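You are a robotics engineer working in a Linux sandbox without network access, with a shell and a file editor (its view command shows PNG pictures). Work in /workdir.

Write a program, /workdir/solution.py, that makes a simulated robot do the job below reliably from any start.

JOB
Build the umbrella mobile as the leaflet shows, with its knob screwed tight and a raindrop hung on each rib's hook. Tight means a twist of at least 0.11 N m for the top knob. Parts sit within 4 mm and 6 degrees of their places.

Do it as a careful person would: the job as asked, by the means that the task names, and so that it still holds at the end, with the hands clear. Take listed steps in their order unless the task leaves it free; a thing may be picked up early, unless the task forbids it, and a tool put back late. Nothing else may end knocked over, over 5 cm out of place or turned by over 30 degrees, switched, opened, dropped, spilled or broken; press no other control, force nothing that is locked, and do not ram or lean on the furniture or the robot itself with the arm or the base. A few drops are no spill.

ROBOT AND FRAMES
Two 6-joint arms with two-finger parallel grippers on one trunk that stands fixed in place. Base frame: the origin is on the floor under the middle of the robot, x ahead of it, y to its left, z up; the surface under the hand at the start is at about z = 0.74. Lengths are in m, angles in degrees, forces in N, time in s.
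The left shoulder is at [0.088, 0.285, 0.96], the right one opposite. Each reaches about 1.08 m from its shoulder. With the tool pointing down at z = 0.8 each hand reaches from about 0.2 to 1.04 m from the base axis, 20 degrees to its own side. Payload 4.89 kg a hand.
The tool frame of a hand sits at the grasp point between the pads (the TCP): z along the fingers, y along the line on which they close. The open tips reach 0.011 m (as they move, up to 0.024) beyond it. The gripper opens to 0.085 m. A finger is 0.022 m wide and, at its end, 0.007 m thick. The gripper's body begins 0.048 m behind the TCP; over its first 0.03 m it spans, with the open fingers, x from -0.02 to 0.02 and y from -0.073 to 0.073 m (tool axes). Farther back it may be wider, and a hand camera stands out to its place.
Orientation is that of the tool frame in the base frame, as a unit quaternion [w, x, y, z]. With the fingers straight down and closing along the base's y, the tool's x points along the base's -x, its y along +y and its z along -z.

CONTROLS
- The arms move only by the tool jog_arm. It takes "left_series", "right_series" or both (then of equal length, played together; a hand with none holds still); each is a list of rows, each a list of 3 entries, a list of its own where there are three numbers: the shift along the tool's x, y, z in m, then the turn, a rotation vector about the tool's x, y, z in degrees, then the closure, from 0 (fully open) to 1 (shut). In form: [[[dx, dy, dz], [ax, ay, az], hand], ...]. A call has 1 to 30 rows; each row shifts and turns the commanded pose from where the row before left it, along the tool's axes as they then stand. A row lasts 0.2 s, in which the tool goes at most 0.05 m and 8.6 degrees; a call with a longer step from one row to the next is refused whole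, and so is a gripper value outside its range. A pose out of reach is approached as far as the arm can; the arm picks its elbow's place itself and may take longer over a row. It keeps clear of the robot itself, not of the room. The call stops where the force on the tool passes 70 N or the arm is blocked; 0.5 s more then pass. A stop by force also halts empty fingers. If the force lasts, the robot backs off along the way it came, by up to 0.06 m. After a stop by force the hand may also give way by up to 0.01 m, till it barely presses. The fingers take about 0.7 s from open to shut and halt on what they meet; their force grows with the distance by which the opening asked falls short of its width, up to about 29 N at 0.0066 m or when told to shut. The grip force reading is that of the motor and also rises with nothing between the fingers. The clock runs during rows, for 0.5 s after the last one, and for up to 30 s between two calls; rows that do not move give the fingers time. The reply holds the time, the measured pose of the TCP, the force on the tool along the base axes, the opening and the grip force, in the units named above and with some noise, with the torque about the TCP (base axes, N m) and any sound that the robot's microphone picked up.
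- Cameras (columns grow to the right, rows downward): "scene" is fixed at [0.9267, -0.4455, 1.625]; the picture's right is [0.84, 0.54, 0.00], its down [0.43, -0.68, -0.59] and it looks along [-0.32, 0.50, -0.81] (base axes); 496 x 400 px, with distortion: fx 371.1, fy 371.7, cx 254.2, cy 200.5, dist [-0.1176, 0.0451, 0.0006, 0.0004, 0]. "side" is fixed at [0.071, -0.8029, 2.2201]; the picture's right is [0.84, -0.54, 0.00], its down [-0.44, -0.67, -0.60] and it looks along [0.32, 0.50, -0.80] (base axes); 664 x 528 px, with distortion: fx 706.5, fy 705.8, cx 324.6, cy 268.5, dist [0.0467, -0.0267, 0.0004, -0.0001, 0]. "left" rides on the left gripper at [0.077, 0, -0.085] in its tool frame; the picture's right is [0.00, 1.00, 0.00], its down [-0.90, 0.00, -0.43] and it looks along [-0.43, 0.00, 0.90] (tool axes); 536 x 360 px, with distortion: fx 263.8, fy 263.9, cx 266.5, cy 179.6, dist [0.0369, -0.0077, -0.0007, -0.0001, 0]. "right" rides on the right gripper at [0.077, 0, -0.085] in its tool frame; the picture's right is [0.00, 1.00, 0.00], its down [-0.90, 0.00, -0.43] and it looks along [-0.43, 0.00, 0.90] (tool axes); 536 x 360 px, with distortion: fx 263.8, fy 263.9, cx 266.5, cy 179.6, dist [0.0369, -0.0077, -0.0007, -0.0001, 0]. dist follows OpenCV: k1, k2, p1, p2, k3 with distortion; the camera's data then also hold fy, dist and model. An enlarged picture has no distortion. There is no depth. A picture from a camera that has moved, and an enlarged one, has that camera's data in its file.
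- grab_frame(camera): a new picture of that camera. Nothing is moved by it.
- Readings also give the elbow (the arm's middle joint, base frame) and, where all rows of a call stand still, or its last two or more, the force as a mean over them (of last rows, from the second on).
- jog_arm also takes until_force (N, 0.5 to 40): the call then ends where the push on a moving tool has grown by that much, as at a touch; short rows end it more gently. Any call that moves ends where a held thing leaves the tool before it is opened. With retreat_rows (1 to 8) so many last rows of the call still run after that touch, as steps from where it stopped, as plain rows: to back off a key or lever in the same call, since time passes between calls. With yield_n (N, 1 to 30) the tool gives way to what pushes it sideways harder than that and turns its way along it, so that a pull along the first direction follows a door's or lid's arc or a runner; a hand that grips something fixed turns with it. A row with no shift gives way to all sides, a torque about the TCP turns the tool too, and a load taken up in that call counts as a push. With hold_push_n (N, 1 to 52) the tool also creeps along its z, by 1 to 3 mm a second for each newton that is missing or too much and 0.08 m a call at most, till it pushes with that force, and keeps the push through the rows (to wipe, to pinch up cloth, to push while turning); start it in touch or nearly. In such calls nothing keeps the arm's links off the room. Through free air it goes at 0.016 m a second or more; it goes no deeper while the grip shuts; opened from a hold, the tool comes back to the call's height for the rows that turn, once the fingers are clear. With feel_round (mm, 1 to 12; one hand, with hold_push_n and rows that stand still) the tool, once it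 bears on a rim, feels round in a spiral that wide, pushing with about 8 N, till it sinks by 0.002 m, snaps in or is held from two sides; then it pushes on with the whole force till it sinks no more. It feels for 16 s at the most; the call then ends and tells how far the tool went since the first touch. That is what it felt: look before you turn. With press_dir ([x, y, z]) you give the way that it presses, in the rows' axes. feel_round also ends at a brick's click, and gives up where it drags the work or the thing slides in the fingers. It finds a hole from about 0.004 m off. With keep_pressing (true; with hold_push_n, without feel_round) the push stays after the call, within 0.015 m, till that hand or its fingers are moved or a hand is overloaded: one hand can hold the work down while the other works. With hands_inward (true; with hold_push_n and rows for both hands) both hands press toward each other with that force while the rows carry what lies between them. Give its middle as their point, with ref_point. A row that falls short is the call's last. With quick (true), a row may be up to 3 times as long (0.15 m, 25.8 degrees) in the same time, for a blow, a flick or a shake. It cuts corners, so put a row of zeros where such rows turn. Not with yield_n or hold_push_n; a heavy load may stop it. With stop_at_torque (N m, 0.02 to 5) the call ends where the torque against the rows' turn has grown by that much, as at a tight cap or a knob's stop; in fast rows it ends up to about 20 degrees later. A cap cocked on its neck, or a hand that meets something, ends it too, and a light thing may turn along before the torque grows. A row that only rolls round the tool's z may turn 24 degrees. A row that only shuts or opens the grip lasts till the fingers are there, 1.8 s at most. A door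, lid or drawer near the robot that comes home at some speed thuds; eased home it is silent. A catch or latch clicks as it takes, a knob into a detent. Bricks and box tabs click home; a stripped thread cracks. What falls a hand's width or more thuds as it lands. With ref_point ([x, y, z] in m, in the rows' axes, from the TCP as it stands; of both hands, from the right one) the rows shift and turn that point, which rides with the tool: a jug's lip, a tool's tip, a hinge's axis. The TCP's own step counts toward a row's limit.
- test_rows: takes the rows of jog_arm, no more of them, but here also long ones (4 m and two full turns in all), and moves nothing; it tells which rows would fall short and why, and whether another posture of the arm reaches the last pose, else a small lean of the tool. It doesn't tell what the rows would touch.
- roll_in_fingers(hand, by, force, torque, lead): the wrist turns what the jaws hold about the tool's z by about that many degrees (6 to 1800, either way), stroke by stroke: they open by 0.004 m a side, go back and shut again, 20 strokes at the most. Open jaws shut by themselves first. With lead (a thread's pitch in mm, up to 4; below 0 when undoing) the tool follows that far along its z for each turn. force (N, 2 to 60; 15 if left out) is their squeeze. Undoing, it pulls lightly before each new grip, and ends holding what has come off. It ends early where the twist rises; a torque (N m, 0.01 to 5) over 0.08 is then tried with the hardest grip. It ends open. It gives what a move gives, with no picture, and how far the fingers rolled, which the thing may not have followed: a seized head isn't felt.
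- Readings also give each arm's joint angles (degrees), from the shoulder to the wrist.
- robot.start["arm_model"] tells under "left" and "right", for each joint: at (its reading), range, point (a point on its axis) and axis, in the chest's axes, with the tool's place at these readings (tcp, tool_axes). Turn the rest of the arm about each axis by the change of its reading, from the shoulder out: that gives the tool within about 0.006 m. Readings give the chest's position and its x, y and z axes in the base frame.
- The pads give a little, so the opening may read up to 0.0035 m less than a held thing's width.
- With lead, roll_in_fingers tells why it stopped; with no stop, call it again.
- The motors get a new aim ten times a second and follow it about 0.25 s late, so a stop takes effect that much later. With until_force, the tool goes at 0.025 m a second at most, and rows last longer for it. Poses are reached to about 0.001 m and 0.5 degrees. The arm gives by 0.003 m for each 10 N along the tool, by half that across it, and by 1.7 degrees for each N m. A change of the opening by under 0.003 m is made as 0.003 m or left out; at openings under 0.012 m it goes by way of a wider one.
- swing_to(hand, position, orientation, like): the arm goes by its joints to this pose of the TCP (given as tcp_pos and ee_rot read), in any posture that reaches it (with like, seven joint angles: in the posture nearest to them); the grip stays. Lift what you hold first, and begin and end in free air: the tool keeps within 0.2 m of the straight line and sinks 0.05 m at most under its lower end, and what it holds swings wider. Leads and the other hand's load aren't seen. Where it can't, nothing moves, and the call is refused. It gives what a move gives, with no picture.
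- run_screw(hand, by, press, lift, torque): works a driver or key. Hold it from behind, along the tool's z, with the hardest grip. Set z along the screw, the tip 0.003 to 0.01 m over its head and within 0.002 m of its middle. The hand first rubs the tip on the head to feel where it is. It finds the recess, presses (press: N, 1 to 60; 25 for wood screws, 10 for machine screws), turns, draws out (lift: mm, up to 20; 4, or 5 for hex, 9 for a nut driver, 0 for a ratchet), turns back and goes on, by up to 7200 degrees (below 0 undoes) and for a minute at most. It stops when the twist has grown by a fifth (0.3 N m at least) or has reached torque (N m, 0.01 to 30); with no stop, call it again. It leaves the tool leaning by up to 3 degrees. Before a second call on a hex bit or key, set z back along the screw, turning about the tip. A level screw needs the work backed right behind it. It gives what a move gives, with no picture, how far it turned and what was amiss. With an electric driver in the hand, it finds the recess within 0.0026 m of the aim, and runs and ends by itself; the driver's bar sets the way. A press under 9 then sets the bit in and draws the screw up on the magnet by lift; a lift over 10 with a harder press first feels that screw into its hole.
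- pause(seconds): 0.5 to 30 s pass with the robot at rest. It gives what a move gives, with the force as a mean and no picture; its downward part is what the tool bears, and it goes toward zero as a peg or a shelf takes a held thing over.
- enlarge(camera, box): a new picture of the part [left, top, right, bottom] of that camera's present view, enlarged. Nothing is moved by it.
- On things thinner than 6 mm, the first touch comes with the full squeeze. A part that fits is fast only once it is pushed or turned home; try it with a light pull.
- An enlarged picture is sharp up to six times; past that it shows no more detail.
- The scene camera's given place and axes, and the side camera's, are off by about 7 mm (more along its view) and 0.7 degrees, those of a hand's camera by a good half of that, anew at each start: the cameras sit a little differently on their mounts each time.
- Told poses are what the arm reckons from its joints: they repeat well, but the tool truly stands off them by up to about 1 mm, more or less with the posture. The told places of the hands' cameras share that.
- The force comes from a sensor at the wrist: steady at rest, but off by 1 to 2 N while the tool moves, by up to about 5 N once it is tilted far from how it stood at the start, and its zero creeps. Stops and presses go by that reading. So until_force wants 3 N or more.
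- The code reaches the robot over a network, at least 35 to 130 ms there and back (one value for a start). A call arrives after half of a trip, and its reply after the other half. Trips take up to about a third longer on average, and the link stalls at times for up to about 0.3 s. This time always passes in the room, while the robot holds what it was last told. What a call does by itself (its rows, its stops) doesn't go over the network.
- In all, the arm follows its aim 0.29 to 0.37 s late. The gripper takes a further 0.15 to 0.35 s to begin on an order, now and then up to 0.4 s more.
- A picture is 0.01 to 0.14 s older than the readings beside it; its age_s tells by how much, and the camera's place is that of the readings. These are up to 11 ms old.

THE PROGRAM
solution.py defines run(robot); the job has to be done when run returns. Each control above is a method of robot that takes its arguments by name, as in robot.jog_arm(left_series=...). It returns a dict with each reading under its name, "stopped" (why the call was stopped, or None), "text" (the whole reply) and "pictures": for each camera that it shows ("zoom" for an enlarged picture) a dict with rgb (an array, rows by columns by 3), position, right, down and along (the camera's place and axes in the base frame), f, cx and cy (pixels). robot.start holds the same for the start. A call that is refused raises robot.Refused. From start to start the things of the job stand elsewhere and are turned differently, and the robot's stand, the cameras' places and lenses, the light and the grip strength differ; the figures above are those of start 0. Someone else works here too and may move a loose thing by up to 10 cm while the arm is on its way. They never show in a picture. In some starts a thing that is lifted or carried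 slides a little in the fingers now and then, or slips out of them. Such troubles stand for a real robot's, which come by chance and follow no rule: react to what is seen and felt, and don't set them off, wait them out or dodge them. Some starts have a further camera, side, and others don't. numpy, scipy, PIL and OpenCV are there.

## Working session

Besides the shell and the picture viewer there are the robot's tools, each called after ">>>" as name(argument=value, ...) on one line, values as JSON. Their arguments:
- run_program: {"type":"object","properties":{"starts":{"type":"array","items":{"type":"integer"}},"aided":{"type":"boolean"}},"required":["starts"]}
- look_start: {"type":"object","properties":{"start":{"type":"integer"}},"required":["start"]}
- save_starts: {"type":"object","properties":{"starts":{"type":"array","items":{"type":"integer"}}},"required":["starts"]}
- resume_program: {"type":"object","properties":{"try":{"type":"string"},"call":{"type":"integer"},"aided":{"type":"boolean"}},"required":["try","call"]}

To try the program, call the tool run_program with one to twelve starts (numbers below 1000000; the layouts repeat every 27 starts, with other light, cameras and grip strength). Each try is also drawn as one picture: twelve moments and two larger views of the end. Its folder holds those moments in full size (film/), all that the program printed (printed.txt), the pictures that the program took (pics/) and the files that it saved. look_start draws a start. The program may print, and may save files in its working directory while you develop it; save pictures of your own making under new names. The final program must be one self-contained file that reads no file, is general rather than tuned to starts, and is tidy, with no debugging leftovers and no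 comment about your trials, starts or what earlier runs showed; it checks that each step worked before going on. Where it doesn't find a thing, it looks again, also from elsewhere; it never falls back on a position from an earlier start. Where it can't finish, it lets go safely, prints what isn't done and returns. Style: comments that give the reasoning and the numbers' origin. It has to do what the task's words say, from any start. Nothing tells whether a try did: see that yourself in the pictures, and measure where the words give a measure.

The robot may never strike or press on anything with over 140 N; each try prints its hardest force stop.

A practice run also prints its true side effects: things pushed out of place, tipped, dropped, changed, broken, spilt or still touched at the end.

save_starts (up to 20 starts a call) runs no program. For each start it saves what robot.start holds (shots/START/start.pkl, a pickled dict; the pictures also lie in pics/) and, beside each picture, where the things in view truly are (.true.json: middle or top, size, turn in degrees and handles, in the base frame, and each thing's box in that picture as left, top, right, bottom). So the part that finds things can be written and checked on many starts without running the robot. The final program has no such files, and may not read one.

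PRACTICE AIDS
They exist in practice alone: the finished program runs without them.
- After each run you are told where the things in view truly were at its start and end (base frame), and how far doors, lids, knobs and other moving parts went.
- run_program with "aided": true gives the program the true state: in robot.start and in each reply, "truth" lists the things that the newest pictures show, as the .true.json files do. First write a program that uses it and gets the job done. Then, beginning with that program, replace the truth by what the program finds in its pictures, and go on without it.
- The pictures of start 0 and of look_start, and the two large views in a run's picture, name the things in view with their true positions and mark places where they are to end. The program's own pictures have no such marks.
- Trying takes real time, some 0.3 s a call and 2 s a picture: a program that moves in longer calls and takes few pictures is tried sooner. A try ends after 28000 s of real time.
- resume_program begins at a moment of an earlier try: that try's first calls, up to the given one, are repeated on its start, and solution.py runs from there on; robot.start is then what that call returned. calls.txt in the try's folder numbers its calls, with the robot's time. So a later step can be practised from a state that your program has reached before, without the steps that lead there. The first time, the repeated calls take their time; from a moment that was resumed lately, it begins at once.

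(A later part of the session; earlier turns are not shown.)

```bash
cd /workdir && cat src/40_arm.py src/50_bench.py
```

```text
# ---------------------------------------------------------------------------
# An arm with its gripper and camera.
# ---------------------------------------------------------------------------

class Trouble(Exception):
    """A step has not worked."""


class Unseen(Trouble):
    """A part has been sought all over the table in vain."""


CAMERA = shift(0.077, 0, -0.085) @ turn(y=-25.5) @ turn(z=90)      # the hand's camera in the tool's frame


def sighting(point, distance, heading, dip):
    """The tool pose whose camera looks at point along this heading, dipping by this angle."""
    T = turn(z=heading) @ turn(y=dip - 64.5) @ DOWN
    return shift(*(point - carry(T @ CAMERA, [0, 0, distance]))) @ T


class Arm:
    def __init__(self, robot, name):
        self.robot, self.name, self.side = robot, name, 1 if name == "left" else -1
        self.shoulder = np.array([0.06, 0.42 * self.side, 0.96])
        self.mount, self.offset = np.eye(4), np.eye(4)      # corrections to the camera's and the arm's told place
        self.bias = np.zeros(3)                             # how far off the watching hand sees these fingers
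        self.load = None                                    # the part in the fingers
        self.exit = None                                    # the steps (m) that lead out of a tight place
        picture = robot.start["pictures"][name]
        self.f, self.centre = picture["f"], np.array([picture["cx"], picture["cy"]])
        self.size = np.array(picture["rgb"].shape[1::-1])
        self.read(robot.start)
        self.aim, self.closure = self.pose, 0.0

    def read(self, reply):
        w, x, y, z = reply[self.name + "_ee_rot"]
        T = shift(*reply[self.name + "_tcp_pos"])
        T[:3, :3] = Rotation.from_quat([x, y, z, w]).as_matrix()
        self.pose = self.offset @ T
        self.force = np.array(reply.get(self.name + "_mean force", reply[self.name + "_force"]))
        self.width = reply[self.name + "_grip_width"] / MM

    def shift_frame(self, offset):
        change, self.offset = offset @ inv(self.offset), offset
        self.aim, self.pose = change @ self.aim, change @ self.pose

    # From the arm model: the wrist's centre is 0.242 m behind the TCP and 0.133 m beside the plane
    # in which the arm bends; a link of 0.1 m leads to it from the end of the forearm, and upper arm
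    # and forearm are 0.817 m together, of which 0.812 m leave the elbow slightly bent.

    def heading(self, T):
        """The bearing of the arm's plane with the tool at T."""
        wrist = (carry(T, [0, 0, -0.242]) - self.shoulder)[:2]
        return bearing(wrist) + self.side * np.degrees(np.arcsin(0.133 / max(np.linalg.norm(wrist), 0.15)))

    def joints(self, T):
        """The wrist's centre, the joint before it, the forearm's end and the elbow, with the tool at T."""
        across, wrist = turn(z=self.heading(T))[:3, 1], carry(T, [0, 0, -0.242])
        before = wrist - 0.1 * unit(np.cross(T[:3, 2], across))
        half = (before + 0.133 * self.side * across - self.shoulder) / 2
        bend = np.cross(unit(half), across) * np.sqrt(max((0.817 / 2) ** 2 - half @ half, 0))
        return np.array([wrist, before, self.shoulder + 2 * half, self.shoulder + half + bend])

    def reaches(self, T):
        return np.linalg.norm(self.joints(T)[2] - self.shoulder) < 0.812

    def eased(self, T):
        """T, with the fingers leaning away from the robot as far as it takes to reach it."""
        axis = -turn(z=self.heading(T))[:3, 1]
        for lean in np.arange(0, 45, 0.5):
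            leaning = about(place(T), turn(*lean * axis)) @ T
            if self.reaches(leaning):
                return leaning
        raise Trouble(f"the {self.name} hand cannot reach that far")

    def posture(self, T):
        """A pose as place, lean and yaw. The wrist rolls 175 degrees either way from the arm's
        heading, so the yaw is counted from there and a move never crosses the wrist's stop."""
        axis = np.cross(T[:3, 2], [0, 0, 1])
        lean = unit(axis) * np.degrees(np.arctan2(np.linalg.norm(axis), -T[2, 2]))
        middle = self.heading(T)
        return np.r_[place(T), lean, middle + wrap(yaw_of(turn(*-lean) @ T @ DOWN) - middle)]

    def roll(self, T):
        return self.posture(T)[6] - self.heading(T)

    def line(self, start, goal, stride):
        """Poses from start to goal, at most stride (mm) and a row's 8.6 degrees apart."""
        a, b = self.posture(start), self.posture(goal)
        n = int(max(np.linalg.norm((b - a)[:3]) / (stride * MM), np.linalg.norm((b - a)[3:]) / 8.4)) + 1
        while True:
            poses = [self.eased(shift(*q[:3]) @ turn(*q[3:6]) @ turn(z=q[6]) @ DOWN) for q in np.linspace(a, b, n + 1)[1:]]
            if all(gap(p, q)[1] < 8.5 for p, q in zip([start] + poses, poses)):
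                return poses
            n += 1 + n // 4

    def jog(self, poses, **options):
        """Plays the poses as rows. Returns why the robot stopped, if it did."""
        steps = [as_nudge(inv(a) @ b) for a, b in zip([self.aim] + poses, poses)]
        rows = [[(s[:3] * MM).tolist(), s[3:].tolist(), self.closure] for s in steps]
        for i in range(0, len(rows), 30):
            reply = self.robot.jog_arm(**{self.name + "_series": rows[i:i + 30]}, **options)
            self.read(reply)
            stopped = reply["stopped"]
            self.aim = self.pose if stopped else poses[i:i + 30][-1]
            if self.load and (self.width < 1.5 or "left the tool" in (stopped or "")):
                raise Trouble(f"the {self.let_go('lost')} has slipped out of the fingers")
            if stopped:
                return stopped
        return None

    def let_go(self, state):
        """Notes that the part is no longer in the fingers, and where it left them."""
        part, self.load = self.load, None
        part.state, part.pose = state, self.pose @ part.pose
        return part

    def move(self, *goals, stride=40):
        """Straight from goal to goal through free air. A still row keeps each corner sharp."""
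        poses = [self.aim]
        for goal in goals:
            poses += self.line(poses[-1], goal, stride)
            poses += poses[-1:]
        stopped = self.jog(poses[1:] + poses[-1:])
        if stopped or np.any(gap(self.aim, self.pose) > (12, 4)):
            self.aim = self.pose
            raise Trouble(f"the {self.name} hand stopped on its way ({stopped or 'it fell short'})")
        # Rows are relative, so the pose that the robot holds has to be reckoned along. Of what is
        # missing, half a millimetre or degree at most is friction in the joints; the rest is that reckoning.
        miss = as_nudge(inv(self.aim) @ self.pose)
        self.aim = self.aim @ nudge(miss - np.clip(miss, -1, 1) / 2)

    def travel(self, goal, height):
        """Up to the given height, across, and down to the goal."""
        if np.any(gap(self.aim, goal) > (5, 2)):
            self.move(*[at_height(T, max(height, T[2, 3])) for T in (self.aim, goal)], goal)

    def back_out(self):
        """Slowly out of a tight place, by the way noted for it or else straight up."""
        steps, self.exit = self.exit or [(0, 0, 0.035)], None
        self.move(*[shift(*step) @ self.aim for step in np.cumsum(steps, axis=0)], stride=10)

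    def rise(self, height):
        if self.aim[2, 3] < height - 0.01:
            self.move(at_height(self.aim, height))

    def withdraw(self, height):
        if self.exit or self.aim[2, 3] < height - 0.04:
            self.back_out()
        self.rise(height)

    def trim(self, goal, tip=(0, 0, 0)):
        """Moves to the goal, and on if friction leaves the tip (in the tool's frame) beside its place."""
        self.move(goal)
        for slack in (0.35, 0.5):
            miss = carry(goal, tip) - carry(self.pose, tip)
            if np.linalg.norm(miss[:2]) > slack * MM:
                self.move(shift(*miss) @ self.aim)

    def feel(self, goal, force, stride=3):
        """Toward the goal till the push has grown by force. Returns whether it has."""
        start = self.aim
        stopped = self.jog(self.line(start, goal, stride), until_force=force)
        if stopped:
            way = unit(place(goal) - place(start))
            self.aim = shift(*way * (way @ (place(self.pose) - place(start)))) @ start
        return bool(stopped)

    def set_fingers(self, opening, now=True):
        """Opens to this width (mm), at once or along with the next move. Zero grips with full force."""
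        self.closure = float(np.clip(1 - opening / 85, 0, 1))
        if now:
            self.jog([self.aim] * 2)

    def look(self, points=None, margin=10):
        """A picture, enlarged to hold the points with a margin (mm), at most six times."""
        low, high = np.zeros(2), self.size.astype(float)
        if points is not None:
            seen = carry(inv(self.pose @ CAMERA @ self.mount), points)
            depth = np.maximum(seen[:, 2:], 0.03)
            pixels, pad = self.centre + self.f * seen[:, :2] / depth, self.f * margin * MM / depth
            low = np.clip((pixels - pad).min(0), 0, self.size)
            high = np.clip((pixels + pad).max(0), 0, self.size)
        span = self.size * np.clip(np.max((high - low) / self.size), 1 / 6, 1)
        corner = np.clip((low + high - span) / 2, 0, self.size - span)
        reply = self.robot.enlarge(camera=self.name, box=[int(round(v)) for v in (*corner, *(corner + span))])
        return View(reply["pictures"]["zoom"], self.offset, self.mount)


# ---------------------------------------------------------------------------
# The bench: what stands where, and the looking that tells it.
# ---------------------------------------------------------------------------

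TABLE = 0.74
LIMB = 0.072        # the radius of wrist and forearm, 0.06 m, with a margin
TRAVEL = 0.335      # over the table: a drop, 71 mm below the TCP, then clears the knob by 3 cm
LOW = 0.15          # over the table: a duck then clears all but the mast in the tray, and the hand's camera that too


class Bench:
    def __init__(self, robot):
        self.robot = robot
        self.left, self.right = self.arms = Arm(robot, "left"), Arm(robot, "right")
        self.table, self.wall = TABLE, 0.57         # the table's z and the y of the wall on its left, till they are measured
        self.parts = kit()
        self.rng = np.random.default_rng(0)
        # The boards' poses, and "top": the base's frame as the mast leans and turns in its socket.
        self.where = {}

    @property
    def high(self):
        return self.table + TRAVEL

    def other(self, arm):
        return self.right if arm is self.left else self.left

    def built(self, kind):
        return [part for part in self.parts if part.kind is kind and part.state in ("placed", "built")]

    def site(self, part):
        return self.where[part.frame] @ part.site

    def store(self, part):
        return self.where[part.holder] @ part.store

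    def standing(self):
        """The parts whose places are known, with their poses."""
        return [(part, self.store(part) if part.state == "stored" else self.site(part))
                for part in self.parts if part.state in ("stored", "placed", "built")]

    def furniture(self):
        """Points all over the boards and the parts that stand on them."""
        return np.concatenate([carry(self.where[name], board.solid) for name, board in BOARDS.items()]
                              + [carry(pose, part.kind.solid) for part, pose in self.standing()])

    def obstacles(self, point):
        """What stands round a point. Beyond 6 cm only wide parts of the hand matter, and fewer points do."""
        sheet = stack((filled(box(540, 540), 2.5), 0)) * MM
        # The leaflet stands somewhere behind the rack and leans back by 25 degrees; it is taken to be as near as can be.
        behind = max(carry(self.where["rack"], BOARDS["rack"].outline.points)[:, 0].max() + 0.015, point[0] + 0.02)
        points = np.r_[self.furniture(), sheet + [*point[:2], self.table],
                       carry(shift(point[0], self.wall, self.table) @ turn(x=90), sheet),
                       carry(shift(behind, 0.22, self.table) @ turn(y=-65), sheet)]
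        distance = np.linalg.norm(points - point, axis=1)
        return points[(self.rng.random(len(points)) * distance ** 2 < 0.06 ** 2) & (distance < 0.3)]

    # -- Places for the hands -------------------------------------------------

    def free(self, arm, T):
        """Whether the arm can hold this pose clear of the trunk, the wall on the left and the other hand."""
        x, y, _ = carry(T, [(0, 0, -0.242), (0, 0, -0.048), place(CAMERA)]).T
        return (arm.reaches(T) and abs(arm.roll(T)) < 165 and x.min() > 0.24
                and max(*arm.joints(T)[:, 1], y[1], y[2] - 0.03) < self.wall - LIMB
                and np.min(arm.side * (y - self.other(arm).pose[1, 3])) > 0.16)

    def approachable(self, arm, goal, furniture):
        """Whether the hand can come to the goal along its fingers, with wrist and forearm clear of everything."""
        joints = arm.joints(goal)
        limb = np.linspace(joints[:-1], joints[1:], 8).reshape(-1, 3)
        return (self.free(arm, goal) and self.free(arm, run_up(goal))
                and limb[:, 2].min() > self.table + LIMB and cdist(limb, furniture[::40]).min() > LIMB)

    def park(self, arm):
        arm.travel(upright([0.42, 0.39 * arm.side, self.high], 0) @ DOWN, self.high)

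    def watch(self, arm, height=None):
        """To the post from which this hand sees both the mobile and what the other one holds over it, at this height."""
        post = sighting(place(at_height(self.where["base"], (height or self.high) - 0.06)), 0.4, -80 * arm.side, 30)
        arm.travel(shift(y=min(self.wall - LIMB - arm.joints(post)[2, 1], 0) * 1.3) @ post, self.high)

    def bring(self, arm, goal):
        """Takes the hand to over the goal. If it is low it stays so, where its knuckles can pass the mast in the tray."""
        level = at_height(goal, arm.aim[2, 3])
        mast = place(at_height(self.where["tray"] @ at(*MAST_STORE), level[2, 3]))
        aside = shift(*mast + 0.15 * unit(unit(place(arm.aim) - mast) + unit(place(level) - mast)) - place(level)) @ level
        for way in ([level], [aside, level]) if level[2, 3] < self.table + LOW + 0.01 else ():
            corners = np.array([place(T) for T in [arm.aim] + way])
            if np.linalg.norm(np.linspace(corners[:-1], corners[1:]) - mast, axis=-1).min() > 0.095:
                log("bring low", len(way))  # DEV
                return arm.move(*way)
        return arm.travel(at_height(goal, self.high), self.high)

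    def vantages(self, arm, point, dip):
        """The poses, all round a point and at about the height of travel, from which the hand can look at it."""
        distance = max((self.high + 0.075 - point[2]) / np.sin(np.radians(dip)), 0.25)
        poses = [sighting(point, distance, heading, dip) for heading in range(-150, 151, 15)]
< truncated lines 290-337 >
... look alike, and may show as little as 4 mm apart.
        reaches = (16, 12, 8, 4, 2, 1)[0 if rough else 2:] if name == "base" else (2.5, 1.5, 1)
        spread = (9, 9, 9, 1, 1, 3) if rough else (4, 4, 0.5, 0, 0, 2)
        new, share = refit([arm.look(carry(T, outline.points))], [outline], T, spread, reaches)
        log("follow", name, as_nudge(inv(T) @ new), share)  # DEV
        # From this near, 40 % or more of the base's outline is in view, and 20 % or more of the others'.
        if share.min() < (0.25 if name == "base" else 0.14):
            self.moved(arm, name)
        self.note(name, upright([*place(new)[:2], T[2, 3]], yaw_of(new)))

    def moved(self, arm, name):
        arm.withdraw(self.high)
        self.find(arm, name)
        raise Trouble(f"the {name} was not where it had been")

    def calibrate(self, arm):
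        """Finds how the camera sits on the hand, from views of the base. Returns the base's pose."""
        base = self.where["base"]
        p, middle = place(base), arm.heading(base @ DOWN)
        views = []

        def view_from(*goals):
            arm.move(*goals)
            views.append(arm.look(carry(base, BASE_TOP.points), 20))
            if refit(views[-1:], [BASE_TOP], base, (9, 9, 9, 1, 1, 3), (12, 8, 4, 2))[1].min() < 0.3:
                raise Trouble("the base was not where it had been")

        for aside in (-0.03, 0.13):
            view_from(upright(p + [-0.03, aside * arm.side, 0.3], middle) @ DOWN)
        low = [arm.eased(upright(p + [0, 0, 0.13], middle) @ DOWN) @ turn(z=a) for a in (0, 100, -100)]
        view_from(at_height(low[0], self.high), low[0])
        view_from(low[1])
        view_from(low[2])
        # The shut fingertips find the height of the base's top, beside the collar.
        arm.set_fingers(0, now=False)
        spot = raised(upright(p + [-0.04, 0.02 * arm.side, 0], middle) @ DOWN, fingertips(0))
        arm.move(raised(spot, 60))
        arm.feel(raised(spot, 15), 6, 5)
        touched = arm.feel(raised(spot, -12), 4, 2)
        top = carry(arm.pose @ at(z=fingertips(0)), (0, 0, 0))[2]
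        if not touched or abs(top - p[2]) > 9 * MM:
            raise Trouble("the base was not where it had been")
        base = at_height(base, top)
        arm.set_fingers(85, now=False)
        view_from(at_height(arm.aim, self.high), sighting(p, 0.44, -80 * arm.side, 40))

        # The three low views differ by a roll of the wrist alone and agree exactly. The others
        # are taken in other postures, and each may be off by a fraction of a millimetre.
        def poses(x):
            slack = [x[10:13], x[13:16], *np.zeros((3, 3)), x[16:19]]
            scale = np.diag([1 + x[19] / 100] * 3 + [1])
            return [inv(view.told @ nudge(x[:6])) @ at(*s) @ base @ nudge([*x[6:9], 0, 0, x[9]]) @ scale
                    for view, s in zip(views, slack)]

        x, shares = fit([(view, BASE_TOP) for view in views], poses,
                        [5, 5, 8, 0.6, 0.6, 0.6, 10, 10, 0.2, 3] + [0.3] * 9 + [0.3], (12, 8, 4, 2, 1, 1))
        log("calibrate", arm.name, base[2, 3] * 1000 - 762, x[:10], shares)  # DEV
        if shares.min() < 0.35:
            raise Trouble("the views of the base do not agree")
        arm.mount = nudge(x[:6])
        return base @ nudge([*x[6:9], 0, 0, x[9]])

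    # -- The mobile -----------------------------------------------------------

    def sight_top(self, arm):
        """Measures how the mast leans and is turned, by the uppermost parts that it carries.

        Its socket leaves it about a degree of lean and a few degrees of turn. Hub and cap are seen
        from straight above, by the hand that is to work on them; the ribs by both hands.
        """
        parts = self.built(RIB) if self.built(KNOB) else self.built(CAP) or self.built(HUB)
        top, models, sites = self.where["top"], [part.kind.models[0] for part in parts], [part.site for part in parts]
        points = np.concatenate([carry(top @ site, model.points) for model, site in zip(models, sites)])
        views = [hand.look(points, 12) for hand in (self.arms if len(parts) > 1 else [arm])]
        spread = (0, 0, 0.3, 1.2, 1.2, 0 if parts[0].kind is CAP else 3)
        new, shares = refit(views, models, top, spread, (7, 4, 2, 1, 0.6), within=sites)
        log("top", as_nudge(inv(self.where["base"]) @ new), np.sort(shares.ravel())[::-1][:4])  # DEV
        if shares.max() < 0.25:
            self.moved(arm, "base")
        self.where["top"] = at_height(new, top[2, 3])

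    def confirm(self, arm, part):
        """Looks whether the part shows where it should: from the watching hand's post, else from nearer."""
        site, model = self.site(part), part.kind.models[0]
        points = carry(site, model.points)
        middle = points.mean(0)

        def squareness(T):
            return abs(unit(middle - place(T @ CAMERA)) @ site[:3, 1]) if part.kind.flat else 1.0

        def shows(hand):
            # One picture cannot tell distance, so the outline may only shift and turn across the view.
            view = hand.look(points, 15)
            F = framed(middle, np.cross(middle - place(view.pose), (0, 0, 1)), middle - place(view.pose))
            new, share = refit([view], [model], F, (3, 3, 0, 0, 0, 3), within=[inv(F) @ site])
            log("confirm", part, hand.name, gap(F, new), share, squareness(hand.pose))  # DEV
            # Over half of the hub's outline is its slots; with less in view it could be upside down.
            return share.min() > (0.55 if part.kind is HUB else 0.3) and np.all(gap(F, new) < (3.5, 5))

        def nearer():
            for dip in (50, 40):
                for T in sorted(self.vantages(arm, middle, dip), key=squareness)[:-5:-3]:
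                    arm.travel(T, self.high)
                    yield arm

        watcher = self.other(arm)
        if not (squareness(watcher.pose) > 0.35 and shows(watcher) or any(map(shows, nearer()))):
            part.state, part.pose = "lost", site
            raise Trouble(f"the {part} does not show in its place")
        part.state = "built"

    # -- A part that has gone astray --------------------------------------------

    def unexplained(self, view, kind):
        """How much each pixel looks like this kind of part and unlike what is known to be there."""
        paint, tints = kind.models[0].paint, tint(view.rgb)
        like, ground = paint.member(view.rgb), np.zeros(view.size[::-1], int)
        for i, (name, board) in enumerate(BOARDS.items(), 1):
            ground[view.covered(carry(self.where[name], board.solid), 2.5)] = i
        taken, explained = np.zeros(like.shape, bool), np.zeros(like.shape)
        for part, pose in self.standing():
            covered = view.covered(carry(pose, part.kind.solid), 2)
            taken |= covered
            # Over a known part of the same colour nothing can be told.
            own = part.kind.models[0].paint
            alike = 0.75 * own.member(view.rgb[covered]) if own is paint else np.maximum(*[p.member(view.rgb[covered]) for p in (own, WOOD)])
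            explained[covered] = np.maximum(explained[covered], alike)
        for i in np.unique(ground[~taken]):
            usual = np.median(tints[(ground == i) & ~taken], axis=0)
            like[ground == i] *= 1 - np.exp(-np.sum(((tints[ground == i] - usual) / (0.13, 0.13, 1.0)) ** 2, axis=1))
        return cv2.GaussianBlur(np.float32(like * (1 - explained)), (0, 0), 1.5)

    def rests(self, kind, T, furniture):
        """Whether a part at this pose touches the furniture or lies on the table; a plate would lie flat there.

        The leaflet's drawings of the parts do neither.
        """
        solid = carry(T, kind.solid)
        height = solid[:, 2].mean() - 4 * MM if kind.flat else solid[:, 2].min()
        return height < self.table + 5 * MM or furniture.query(solid, distance_upper_bound=5 * MM)[0].min() < 5 * MM

    def recognise(self, part, views, spot, again):
        """How much of the part shows near the spot in these views, from 0 to 1, and its best pose there."""
        kind = part.kind
        masks = [self.unexplained(view, kind) for view in views]
        # Places that show the colour in two views or more; up high only the mobile could hold anything.
        cells = np.moveaxis(np.mgrid[-0.16:0.16:0.004, -0.16:0.16:0.004, 0:0.24:0.004], 0, -1) + [*spot[:2], self.table]
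        seen = np.array([view.under(mask, cells) * view.shows(view.project(cells)) for view, mask in zip(views, masks)])
        possible = (cells[..., 2] < self.table + 0.1) | (np.linalg.norm((cells - place(self.where["base"]))[..., :2], axis=-1) < 0.13)
        votes = ndimage.gaussian_filter((np.mean(seen * np.roll(seen, 1, axis=0), axis=0) + 2 * seen.prod(0)) * possible, 2)
        peaks = (votes == ndimage.maximum_filter(votes, 9)) & (votes > max(0.02, 0.3 * votes.max()))
        on, off = kind.probes
        weights = np.r_[np.full(len(on), 1 / len(on)), np.full(len(off), -0.5 / max(len(off), 1))]
        centred = shift(*kind.solid.mean(0))
        guesses = [self.store(part), self.site(part)] + [part.pose] * again
        for rank, peak in enumerate(cells[peaks][np.argsort(-votes[peaks])[:4]]):
            distinct = []
            for T in match(views, masks, np.r_[on, off], weights, peak, self.rng):
                if not any(kind.alike(T, U) for U in distinct):
                    distinct.append(T)
            guesses += distinct[:10 if rank == 0 else 4]
        twins = [place(pose @ centred) for other, pose in self.standing() if other.kind is kind]
        best, furniture = (0.0, 0.0, None), KDTree(self.furniture())
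        for T in (T @ aspect for T in guesses for aspect in kind.aspects):
            T, shares = refit(views, kind.models, T @ centred, (4, 4, 4, 8, 8, 8), within=[inv(centred)] * len(kind.models))
            T = T @ inv(centred)
            coloured = min(0.4 + np.mean([view.under(mask, carry(T @ aspect, on)) for view, mask in zip(views, masks)
                                          for aspect in kind.aspects]), 1)
            coloured *= 1 if self.rests(kind, T, furniture) else 0.6
            weight = evidence(views, kind.models, T, shares) * coloured
            log("   guess", weight, coloured, shares.ravel(), as_nudge(T @ centred))  # DEV
            if (weight > best[0] and carry(T, kind.solid)[:, 2].min() > self.table - 4 * MM
                    and all(np.linalg.norm(twin - place(T @ centred)) > 6 * MM for twin in twins)):
                best = weight, shares[:, 0].mean() * coloured, T
        return best[1:]

    def look_round(self, spot, half, normal):
        """Three views of a square (m) round the spot: from two sides, 120 degrees apart, and from above.

        None should see a face with this normal edge-on. A little chance makes a second look differ from the first.
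        """
        def ray(T):
            return unit(spot - place(T @ CAMERA))

        def merit(T):
            return min(abs(ray(T) @ normal), 0.5) + self.rng.uniform(0, 0.05)

        def apart(a, b):
            return abs(wrap(bearing(ray(a)) - bearing(ray(b))))

        arm = self.left if spot[1] > 0 else self.right
        self.park(self.other(arm))
        arm.set_fingers(85, now=False)
        low = self.vantages(arm, spot, 52)
        steep = self.vantages(arm, spot, 72) or self.vantages(arm, spot, 62) or low
        if len(low) < 2:
            return []
        a, b = max(combinations(low, 2), key=lambda pair: sum(map(merit, pair)) - abs(apart(*pair) - 120) / 200)
        between = max(steep, key=lambda T: merit(T) + min(apart(T, a), apart(T, b), 60) / 300 - abs(arm.roll(T) - arm.roll(a)) / 3000)
        views = []
        for T in (a, between, b):
            arm.travel(T, self.high)
            views.append(arm.look(spot[None], half / MM))
        return views

    def locate(self, part):
        """Seeks a lost part, from where it was last known outward over the table."""
        middle, before = part.kind.solid.mean(0), part.pose
        last = carry(before, middle)
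        self.park(self.right)
        for name in ("base", "rack"):
            self.find(self.left, name)
        self.park(self.left)
        self.find(self.right, "tray")
        spots = [np.array([last[0] + x, last[1] + y, self.table + 0.03]) for x in np.arange(-3, 4) * 0.2 for y in np.arange(-5, 6) * 0.2]
        # The table is 1.2 m wide; nothing beyond x = 1 m could be reached.
        spots = [spot for spot in spots if 0.25 < spot[0] < 1.0 and 0 < self.wall - spot[1] < 1.2]
        # A plate that stands on edge mostly does so in a slot of its holder. Later searches try other sides.
        normal = (turn(z=self.rng.uniform(0, 180) * (self.attempt >= 4)) @ self.store(part))[:3, 1]
        best = 0.3, None
        for spot in sorted(spots, key=lambda spot: np.linalg.norm(spot - last)):
            views = self.look_round(spot, 0.13, normal)
            merit, pose = self.recognise(part, views, spot, False) if views else (0, None)
            log("locate", part, spot, merit, None if pose is None else as_nudge(pose))  # DEV
            if merit > 0.18:
                # Enlarged pictures, centred on it, settle whether that is the part and just how it lies.
                part.pose, spot = pose, carry(pose, middle)
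                views = self.look_round(spot, np.ptp(part.kind.solid, axis=0).max() / 2 + 0.025,
                                        pose[:3, 1] if part.kind.flat else (0, 0, 1))
                merit, pose = self.recognise(part, views, spot, True) if views else (0, None)
                log("closer", part, spot, merit, None if pose is None else as_nudge(pose))  # DEV
                best = max(best, (merit, pose), key=lambda option: option[0])
                if merit > 0.45:
                    break
        if best[1] is None:
            part.pose = before
            raise Unseen(f"the {part} is not to be seen")
        part.state, part.pose = "built" if self.is_home(part, best[1]) else "loose", best[1]
        # How the round mast is turned hardly shows, but back in the tray's socket it can be turned only one way.
        if part.kind is MAST and MAST.alike(part.pose, self.store(part)):
            part.state = "stored"
        # Nor does it show how the knob lies. Till its bore has been seen, it is taken to lie as it did.
        if part.kind is KNOB:
            part.pose = shift(*carry(part.pose, middle) - carry(before, middle)) @ before
            on_rod = np.all(np.abs(place(part.pose) - place(raised(self.site(part), 3))) < np.array([4, 4, 6]) * MM)
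            part.state = "placed" if on_rod else "loose"

    def is_home(self, part, pose):
        error, middle = inv(self.site(part)) @ pose, part.kind.solid.mean(0)
        askew = abs(wrap(yaw_of(error), part.kind.period)) * part.kind.flat
        return np.linalg.norm(carry(error, middle) - middle) < 3.2 * MM and error[2, 2] > np.cos(np.radians(5)) and askew < 5.5
```

```bash
cd /workdir && sed -n 1,300p src/60_job.py
```

```text
# ---------------------------------------------------------------------------
# The job.
# ---------------------------------------------------------------------------

TRIES = 12
TIGHT = 0.17        # N m: half as much again as the job asks, for the noise in the wrist's reading


class Job(Bench):

    # -- Getting ready ----------------------------------------------------------

    def survey(self):
        self.find(self.left, "rack")
        self.find(self.right, "tray")
        self.park(self.right)
        self.find(self.left, "base")
        self.draw_base_near()
        self.right.shift_frame(np.eye(4))
        base = self.calibrate(self.left)
        self.note("base", base)
        self.watch(self.left)
        # The arms reckon their places about a millimetre apart; the right one is put in the left one's frame.
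        apart = place(base) - place(self.calibrate(self.right))
        if np.linalg.norm(apart) > 5 * MM:
            raise Trouble("the base was not where it had been")
        self.right.shift_frame(shift(*apart))
        self.table = base[2, 3] - BOARDS["base"].height * MM
        # With the cameras' mounts known, tray and rack are found to a millimetre or two.
        for arm, name in ((self.right, "tray"), (self.left, "rack")):
            self.find(arm, name, anew=True)

    def draw_base_near(self):
        """Sets the base nearer if the hands could not reach all round the finished mobile."""
        def within_reach(p, spare=0.0):
            # The hands go up to 0.135 m from the mast at 0.17 m over the base, and need room to watch it.
            return abs(p[1]) + spare < 0.08 and all(
                arm.reaches(upright(p + [*(0.135 + spare) * unit(p[:2] - arm.shoulder[:2]), 0.17], 0) @ DOWN) for arm in self.arms)

        def leeway(p):
            rim = carry(shift(*p - now) @ self.where["base"], BASE_TOP.points)
            outside = [np.abs(carry(inv(self.where[name]), rim)[:, :2]) / MM - BOARDS[name].corners.max(0) for name in ("tray", "rack")]
            return np.linalg.norm(np.maximum(np.concatenate(outside), 0), axis=1).min()

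        now = place(self.where["base"])
        if within_reach(now) or self.built(MAST):
            return
        spots = [now + [x, y, 0] for x in np.arange(-0.3, 0.05, 0.01) for y in np.arange(-0.15, 0.15, 0.01)]
        spots = [p for p in spots if within_reach(p, 0.01) and leeway(p) > 6]
        spots = [p for p in spots if min(map(leeway, np.linspace(now, p, 6))) >= min(leeway(now), 6) - 1]
        if not spots:
            return
        goal = min(spots, key=lambda p: np.linalg.norm(p - now) / MM + 3 * max(0, 35 - leeway(p)))
        arm = self.left
        # The collar has twelve flats, 33 mm across; the fingertips stay 2 mm over the base's top.
        grip = min((at(z=25.5) @ turn(z=a) @ DOWN for a in range(15, 360, 30)),
                   key=lambda T: abs(arm.roll(self.where["base"] @ T)))
        arm.set_fingers(60, now=False)
        arm.travel(raised(self.where["base"] @ grip, 70), self.high)
        self.follow(arm, "base", rough=True)
        grip, way = self.where["base"] @ grip, shift(*goal - place(self.where["base"]))
        arm.feel(grip, 6, 5)
        arm.set_fingers(0)
        log("collar", arm.width, place(way))  # DEV
        try:
            if abs(arm.width - 33) > 3:
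                raise Trouble("the base's collar is not between the fingers")
            # Its weight of 10 N takes up 3 mm of the lift.
            if arm.jog(arm.line(grip, raised(grip, 7), 4) + arm.line(raised(grip, 7), way @ raised(grip, 7), 12)):
                raise Trouble("the base does not move")
            arm.feel(way @ raised(grip, -1), 9, 1.5)
        finally:
            arm.set_fingers(60)
        self.note("base", way @ self.where["base"])
        arm.withdraw(self.high)

    # -- Choosing a grip --------------------------------------------------------

    def awkwardness(self, arm, T, at_base):
        """Grows as the wrist nears its stop, and as knuckles or camera near the mast or the ribs."""
        posts = [(pose, 8) for part, pose in self.standing() if part.kind is MAST and part.state == "stored"]
        if self.built(MAST) and not at_base:
            posts.append((self.where["base"], 122 if self.built(RIB) else 32))
        cost = (arm.roll(T) / 165) ** 2 + 100 * (abs(arm.roll(T)) > 165) + 50 * (not arm.reaches(raised(T, 30)))
        for post, radius in posts:
            for x, y, size in ((0, 50, 25), (0, -50, 25), (77, 0, 32)):
                space = np.linalg.norm((place(T @ at(x, y)) - place(post))[:2]) / MM - size - radius
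                cost += max(0, (40 - space) / 15) ** 2
        return cost

    def best_site(self, arm, part, grip):
        """Of the turns in which the part fits its site, the easiest from this grip: cost and site."""
        sites = [part.site @ turn(z=a) for a in range(0, 360, part.kind.period)]
        # A rib is best held with the camera on the hub's side, where it keeps over the mobile.
        extra = 3 * (part.kind is RIB and grip[0, 0] > 0)
        return min(((extra + self.awkwardness(arm, self.where[part.frame] @ site @ grip, True), site) for site in sites),
                   key=lambda option: option[0])

    def cost_to_go(self, arm, part, grip, width):
        """What is left to do from a grip: building the part in, or one pass to the other hand, or two."""
        if workable(part.kind, grip):
            return min(self.best_site(arm, part, grip)[0], 10)
        return 5 + min([cost for cost, _, _ in passes(part.kind, grip, width, thorough=False)], default=5)

    # -- Taking a part ----------------------------------------------------------

    def take(self, arm, part, pose, width, play):
        """Shuts the fingers on the part, which is at this pose, and checks them for its width."""
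        # Fingers that miss swing on forward, so they are sent only as far as the full squeeze needs.
        opened, least = arm.width, max(0.9 * width - 3.5, 2.5)
        arm.set_fingers(least - 4 if width > 20 else 0)
        log("gripped", part, arm.width, width, arm.force)  # DEV
        if not least < arm.width < 1.1 * width + 2:
            arm.set_fingers(opened)
            return False
        arm.set_fingers(0, now=False)
        # The pads centre the part between them, and square a flat one to themselves.
        held = inv(arm.pose) @ pose
        if workable(part.kind, inv(held)):
            held = at(y=-carry(held, part.kind.solid.mean(0))[1] / MM) @ held
        if part.kind.flat and abs(held[1, 1]) > 0.7:
            pivot = np.array([0, 0, 0.015])
            normal = held[:3, 1] * np.sign(held[1, 1])
            held = about(pivot, turn(*np.degrees(np.cross(normal, (0, 1, 0))))) @ held
            held[1, 3] = 0
        arm.load, part.state, part.pose, part.play = part, "held", held, play
        return True

    def lift(self, arm, unloaded):
        """Lifts a part out of its place. No part weighs 1 N; with 3 N more than unloaded, its holder hangs on it."""
        start, part = arm.aim, arm.load
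        arm.back_out()
        log("lifted", unloaded[2] - arm.force[2])  # DEV
        if unloaded[2] - arm.force[2] > 3:
            arm.feel(start, 12)
            arm.let_go("lost")
            arm.set_fingers(opening_for(arm.width))
            raise Trouble(f"the {part} is stuck")

    def pick(self, part):
        """Takes a part from its place in the tray or the rack, with the hand on that side."""
        arm, kind = self.right if part.holder == "tray" else self.left, part.kind
        self.watch(self.other(arm))
        # Only the mast is so tall that the tool may have to lean to reach it.
        grip = min((grip for grip in kind.grips if kind is MAST or grip[2, 2] < -0.999),
                   key=lambda grip: self.awkwardness(arm, self.store(part) @ grip, False)
                   + self.best_site(arm, part, grip)[0] + 200 * (1 + grip[2, 2]))
        arm.set_fingers(min(kind.width + 17, 85), now=False)
        arm.travel(raised(self.store(part) @ grip, 70), self.high)
        self.follow(arm, part.holder)
        store = self.store(part)
        arm.trim(raised(store @ grip, 45))
        unloaded = arm.force
        blocked = arm.feel(shift(*place(arm.aim) - place(arm.pose)) @ store @ grip, 6, 5)
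        if blocked or not self.take(arm, part, store, kind.width, (4, 0, 4, 0, 1 if kind is KNOB else 4, 0)):
            part.state, part.pose = "lost", store
            raise Trouble(f"the {part} is not in its place in the {part.holder}")
        self.lift(arm, unloaded)
        # Ducks and splashes bounce far if they fall, and need not be carried over anything tall.
        arm.rise(self.table + LOW if kind in (DUCK, SPLASH) else self.high)

    def approach(self, arm, goal, opening, beyond):
        """Along the fingers to the goal, the last 4 cm by feel. Returns whether they touched, and the force before."""
        arm.set_fingers(opening, now=False)
        arm.travel(run_up(goal), self.high)
        arm.exit = [place(run_up(goal)) - place(goal @ at(z=-40))]
        arm.trim(goal @ at(z=-40))
        unloaded = arm.force
        return arm.feel(shift(*place(arm.aim) - place(arm.pose)) @ goal @ at(z=beyond), 4, 1.5), unloaded

    def gather(self, part):
        """Takes a part up however it lies, by the best pinch that the things round it allow."""
        kind, pose = part.kind, part.pose
        middle = carry(pose, kind.solid.mean(0))
        arm, obstacles, furniture = self.left if middle[1] > 0 else self.right, self.obstacles(middle), self.furniture()
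        self.park(self.other(arm))
        # A little chance in the costs makes a second try differ from a first that has failed.
        options = [(cost + self.rng.uniform(0, 0.8 * part.misses) + (arm.roll(pose @ grip) / 165) ** 2, grip, width)
                   for cost, grip, width in pinches(kind, -pose[2, :3], carry(inv(pose), obstacles))
                   if self.approachable(arm, pose @ grip, furniture)]
        part.state, part.misses = "lost", part.misses + 1
        if not options or part.misses % 3 == 0:
            self.drag(arm, carry(pose, kind.solid), obstacles)
            raise Trouble(f"there was no getting hold of the {part} where it lay")
        cost, grip, width = min(sorted(options, key=lambda option: option[0])[:60],
                                key=lambda option: option[0] + self.cost_to_go(arm, part, *option[1:]))
        log("gather", part, len(options), cost, width, as_nudge(grip), workable(kind, grip))  # DEV
        # What the part lies on is felt for, and the tips then keep 0.5 mm over it as they swing shut.
        goal, swing = pose @ grip, fingertips(width) - fingertips(opening_for(width))
        beyond = 0 if workable(kind, grip) and kind.flat else swing + 2.5
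        touched, unloaded = self.approach(arm, goal, opening_for(width), beyond)
        short = swing - as_nudge(inv(goal) @ arm.pose)[2]
        log("reached", touched, short, arm.force)  # DEV
        if touched and short > 4:
            raise Trouble(f"the fingers met something on their way to the {part}")
        if touched or beyond:
            arm.move(arm.aim @ at(z=-swing - 0.5 if touched else -swing))
        if not self.take(arm, part, pose, width, (4, 1, 3, 5, 6, 6)):
            raise Trouble(f"the fingers missed the {part}")
        from_mast = (middle - place(self.where["top"])) * (1, 1, 0)
        if not self.built(RIB) or np.linalg.norm(from_mast) > 0.15 or middle[2] > self.site(self.built(RIB)[0])[2, 3]:
            arm.exit = None
        elif middle[2] > self.table + 0.08:
            arm.exit = [(0, 0, 0.007), 0.035 * unit(from_mast)]             # off a hook
        else:
            arm.exit = [(0, 0, 0.014), place(run_up(goal)) - place(goal)]   # out from under the ribs
        self.lift(arm, unloaded)
        arm.rise(self.high)
        part.misses = 0

    def drag(self, arm, solid, obstacles):
        """Draws a part toward more room with the fingertips, whose rubber grips it better than wood does."""
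        furniture = self.furniture()
        options = [option for option in drags(solid, obstacles, self.rng) if self.approachable(arm, option[1], furniture)]
        if options:
            cost, goal, way = min(options, key=lambda option: option[0])
            log("drag", len(options), cost, as_nudge(goal @ at(z=24.5) @ DOWN), way * 1000)  # DEV
            if self.approach(arm, goal, 0, 4)[0]:
                # The arm gives 0.3 mm for each newton, so a millimetre deeper it presses with some 3 N.
                pressed = raised(arm.aim, -1)
                arm.jog([pressed] + arm.line(pressed, shift(*way) @ pressed, 4))
                log("dragged", arm.force)  # DEV

    def inspect(self, arm, part, toward):
        """Shows the part to the cameras, to see how it really sits in the fingers.

        The hand stands with its own camera over the mast, turned as near to the pose toward as
        leaves the part open to the watching hand. That looks at the back of a finger where the part
        reaches well beyond the pads and may swing between them, else through the gap between the fingers.
        """
        watcher, kind = self.other(arm), part.kind
        self.watch(watcher)
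        by_faces = kind.flat and abs(part.pose[1, 1]) > 0.7
        shows = []
        for yaw in (90, 270) if by_faces or kind is MAST else (0, 180):
            tcp = place(upright(place(at_height(self.where["base"], self.high)), yaw - 80 * watcher.side) @ at(77))
            shows.append(upright(tcp, yaw + bearing(tcp - place(watcher.pose @ CAMERA))) @ DOWN)
        self.bring(arm, min(shows, key=lambda T: abs(arm.roll(T) - arm.roll(toward)) + 999 * (abs(arm.roll(T)) > 165)))
        self.watch(watcher, arm.aim[2, 3])
        tool, points = arm.pose @ at(z=15), carry(arm.pose @ part.pose, kind.solid)
        views = [watcher.look(points, 25)] + ([] if by_faces else [arm.look(points, 15)])
        views[0].displace(-arm.bias)
        play = np.array(part.play) * (1, 0, 1, 0, 1, 0) if by_faces else np.maximum(part.play, (0, 0.3, 0, 0.5, 0, 0))

        def best_of(starts):
            # A part that was gathered up may also be the other way up than it seemed where it lay.
            fits = []
            for within in (at(z=-15) @ part.pose @ aspect for aspect in kind.aspects[:2 if part.play[3] else 1]):
                for start in starts:
                    new, shares = refit(views, kind.models, tool, play, (6, 3, 1.5, 0.8), start, [within] * len(kind.models))
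                    fits.append((evidence(views, kind.models, new @ within, shares + 0.05 * (not fits)), new @ within, shares))
            return max(fits, key=lambda fit: fit[0])[1:]

        # The arms agree to a millimetre or two only. A pad that shows clearly before a plate tells by how much.
        if by_faces:
            near_pad = pad(np.sign(carry(inv(tool), place(views[0].pose))[1]), kind.models[0].paint)
            seen, share = refit(views, [near_pad], arm.pose, (1, 0, 1, 0, 0, 0), (3, 1.5, 0.8))
            log("pad", as_nudge(inv(arm.pose) @ seen), share)  # DEV
            if share.min() > 0.2:
                arm.bias = arm.bias + place(seen) - place(arm.pose)
                views[0].displace(place(arm.pose) - place(seen))

        # A part that slides does so between the pads: mostly downward, and it may swing as it goes.
        new, shares = best_of([(0, 0, z, 0, 0, 0) for z in (0, 6, 12)])
        if shares.max() < 0.45:
            new, shares = best_of([(x, 0, z, 0, pitch, 0) for x in (0, -8, 8) for z in range(-6, 25, 6) for pitch in range(-30, 31, 15)])
        log("inspect", part, as_nudge(inv(tool) @ new @ inv(at(z=-15) @ part.pose)), shares.ravel())  # DEV
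        if shares.max() < 0.2:
            self.put_down(arm)
            raise Trouble(f"the {part} cannot be made out in the fingers")
        part.pose = inv(arm.pose) @ new

    def hand_over(self, giver, part):
        """Passes the part to the other hand, in a grip that is nearer to the one it is built in from."""
        taker, kind, held = self.other(giver), part.kind, part.pose
        middle, options = carry(held, kind.solid.mean(0)), []
        for cost, grip, width in sorted(passes(kind, inv(held), giver.width), key=lambda option: option[0])[:60]:
            # The tools form a V, each leaning toward its own shoulder, in the clear before the robot.
            z = (held @ grip)[:3, 2]
            vee = framed(middle, giver.side * (z - (0, 0, 1)), -(z + (0, 0, 1)))
            cost += self.cost_to_go(taker, part, grip, width)
            for swing in (0, -25, 25):
                T = upright([0.5, 0, self.high + 0.02], swing) @ inv(vee)
                poses = (giver, T), (taker, T @ held @ grip), (taker, T @ held @ grip @ at(z=-90))
                if all(arm.reaches(pose) and abs(arm.roll(pose)) < 160 for arm, pose in poses):
                    options.append((cost + abs(swing) / 25 + self.rng.uniform(0, 0.5 * self.attempt), T, grip, width))
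        if not options:
            self.put_down(giver)
            raise Trouble(f"the other hand cannot get at the {part}")
        cost, T, grip, width = min(options, key=lambda option: option[0])
        log("pass", part, len(options), cost, width, as_nudge(grip), giver.roll(T), taker.roll(T @ held @ grip))  # DEV
        taker.set_fingers(opening_for(width), now=False)
        self.park(taker)
        giver.travel(T, self.high)
        pose = giver.pose @ held
        taker.travel(pose @ grip @ at(z=-90), self.high)
        taker.exit = [-0.09 * (pose @ grip)[:3, 2]]
        taker.trim(pose @ grip @ at(z=-50))
```

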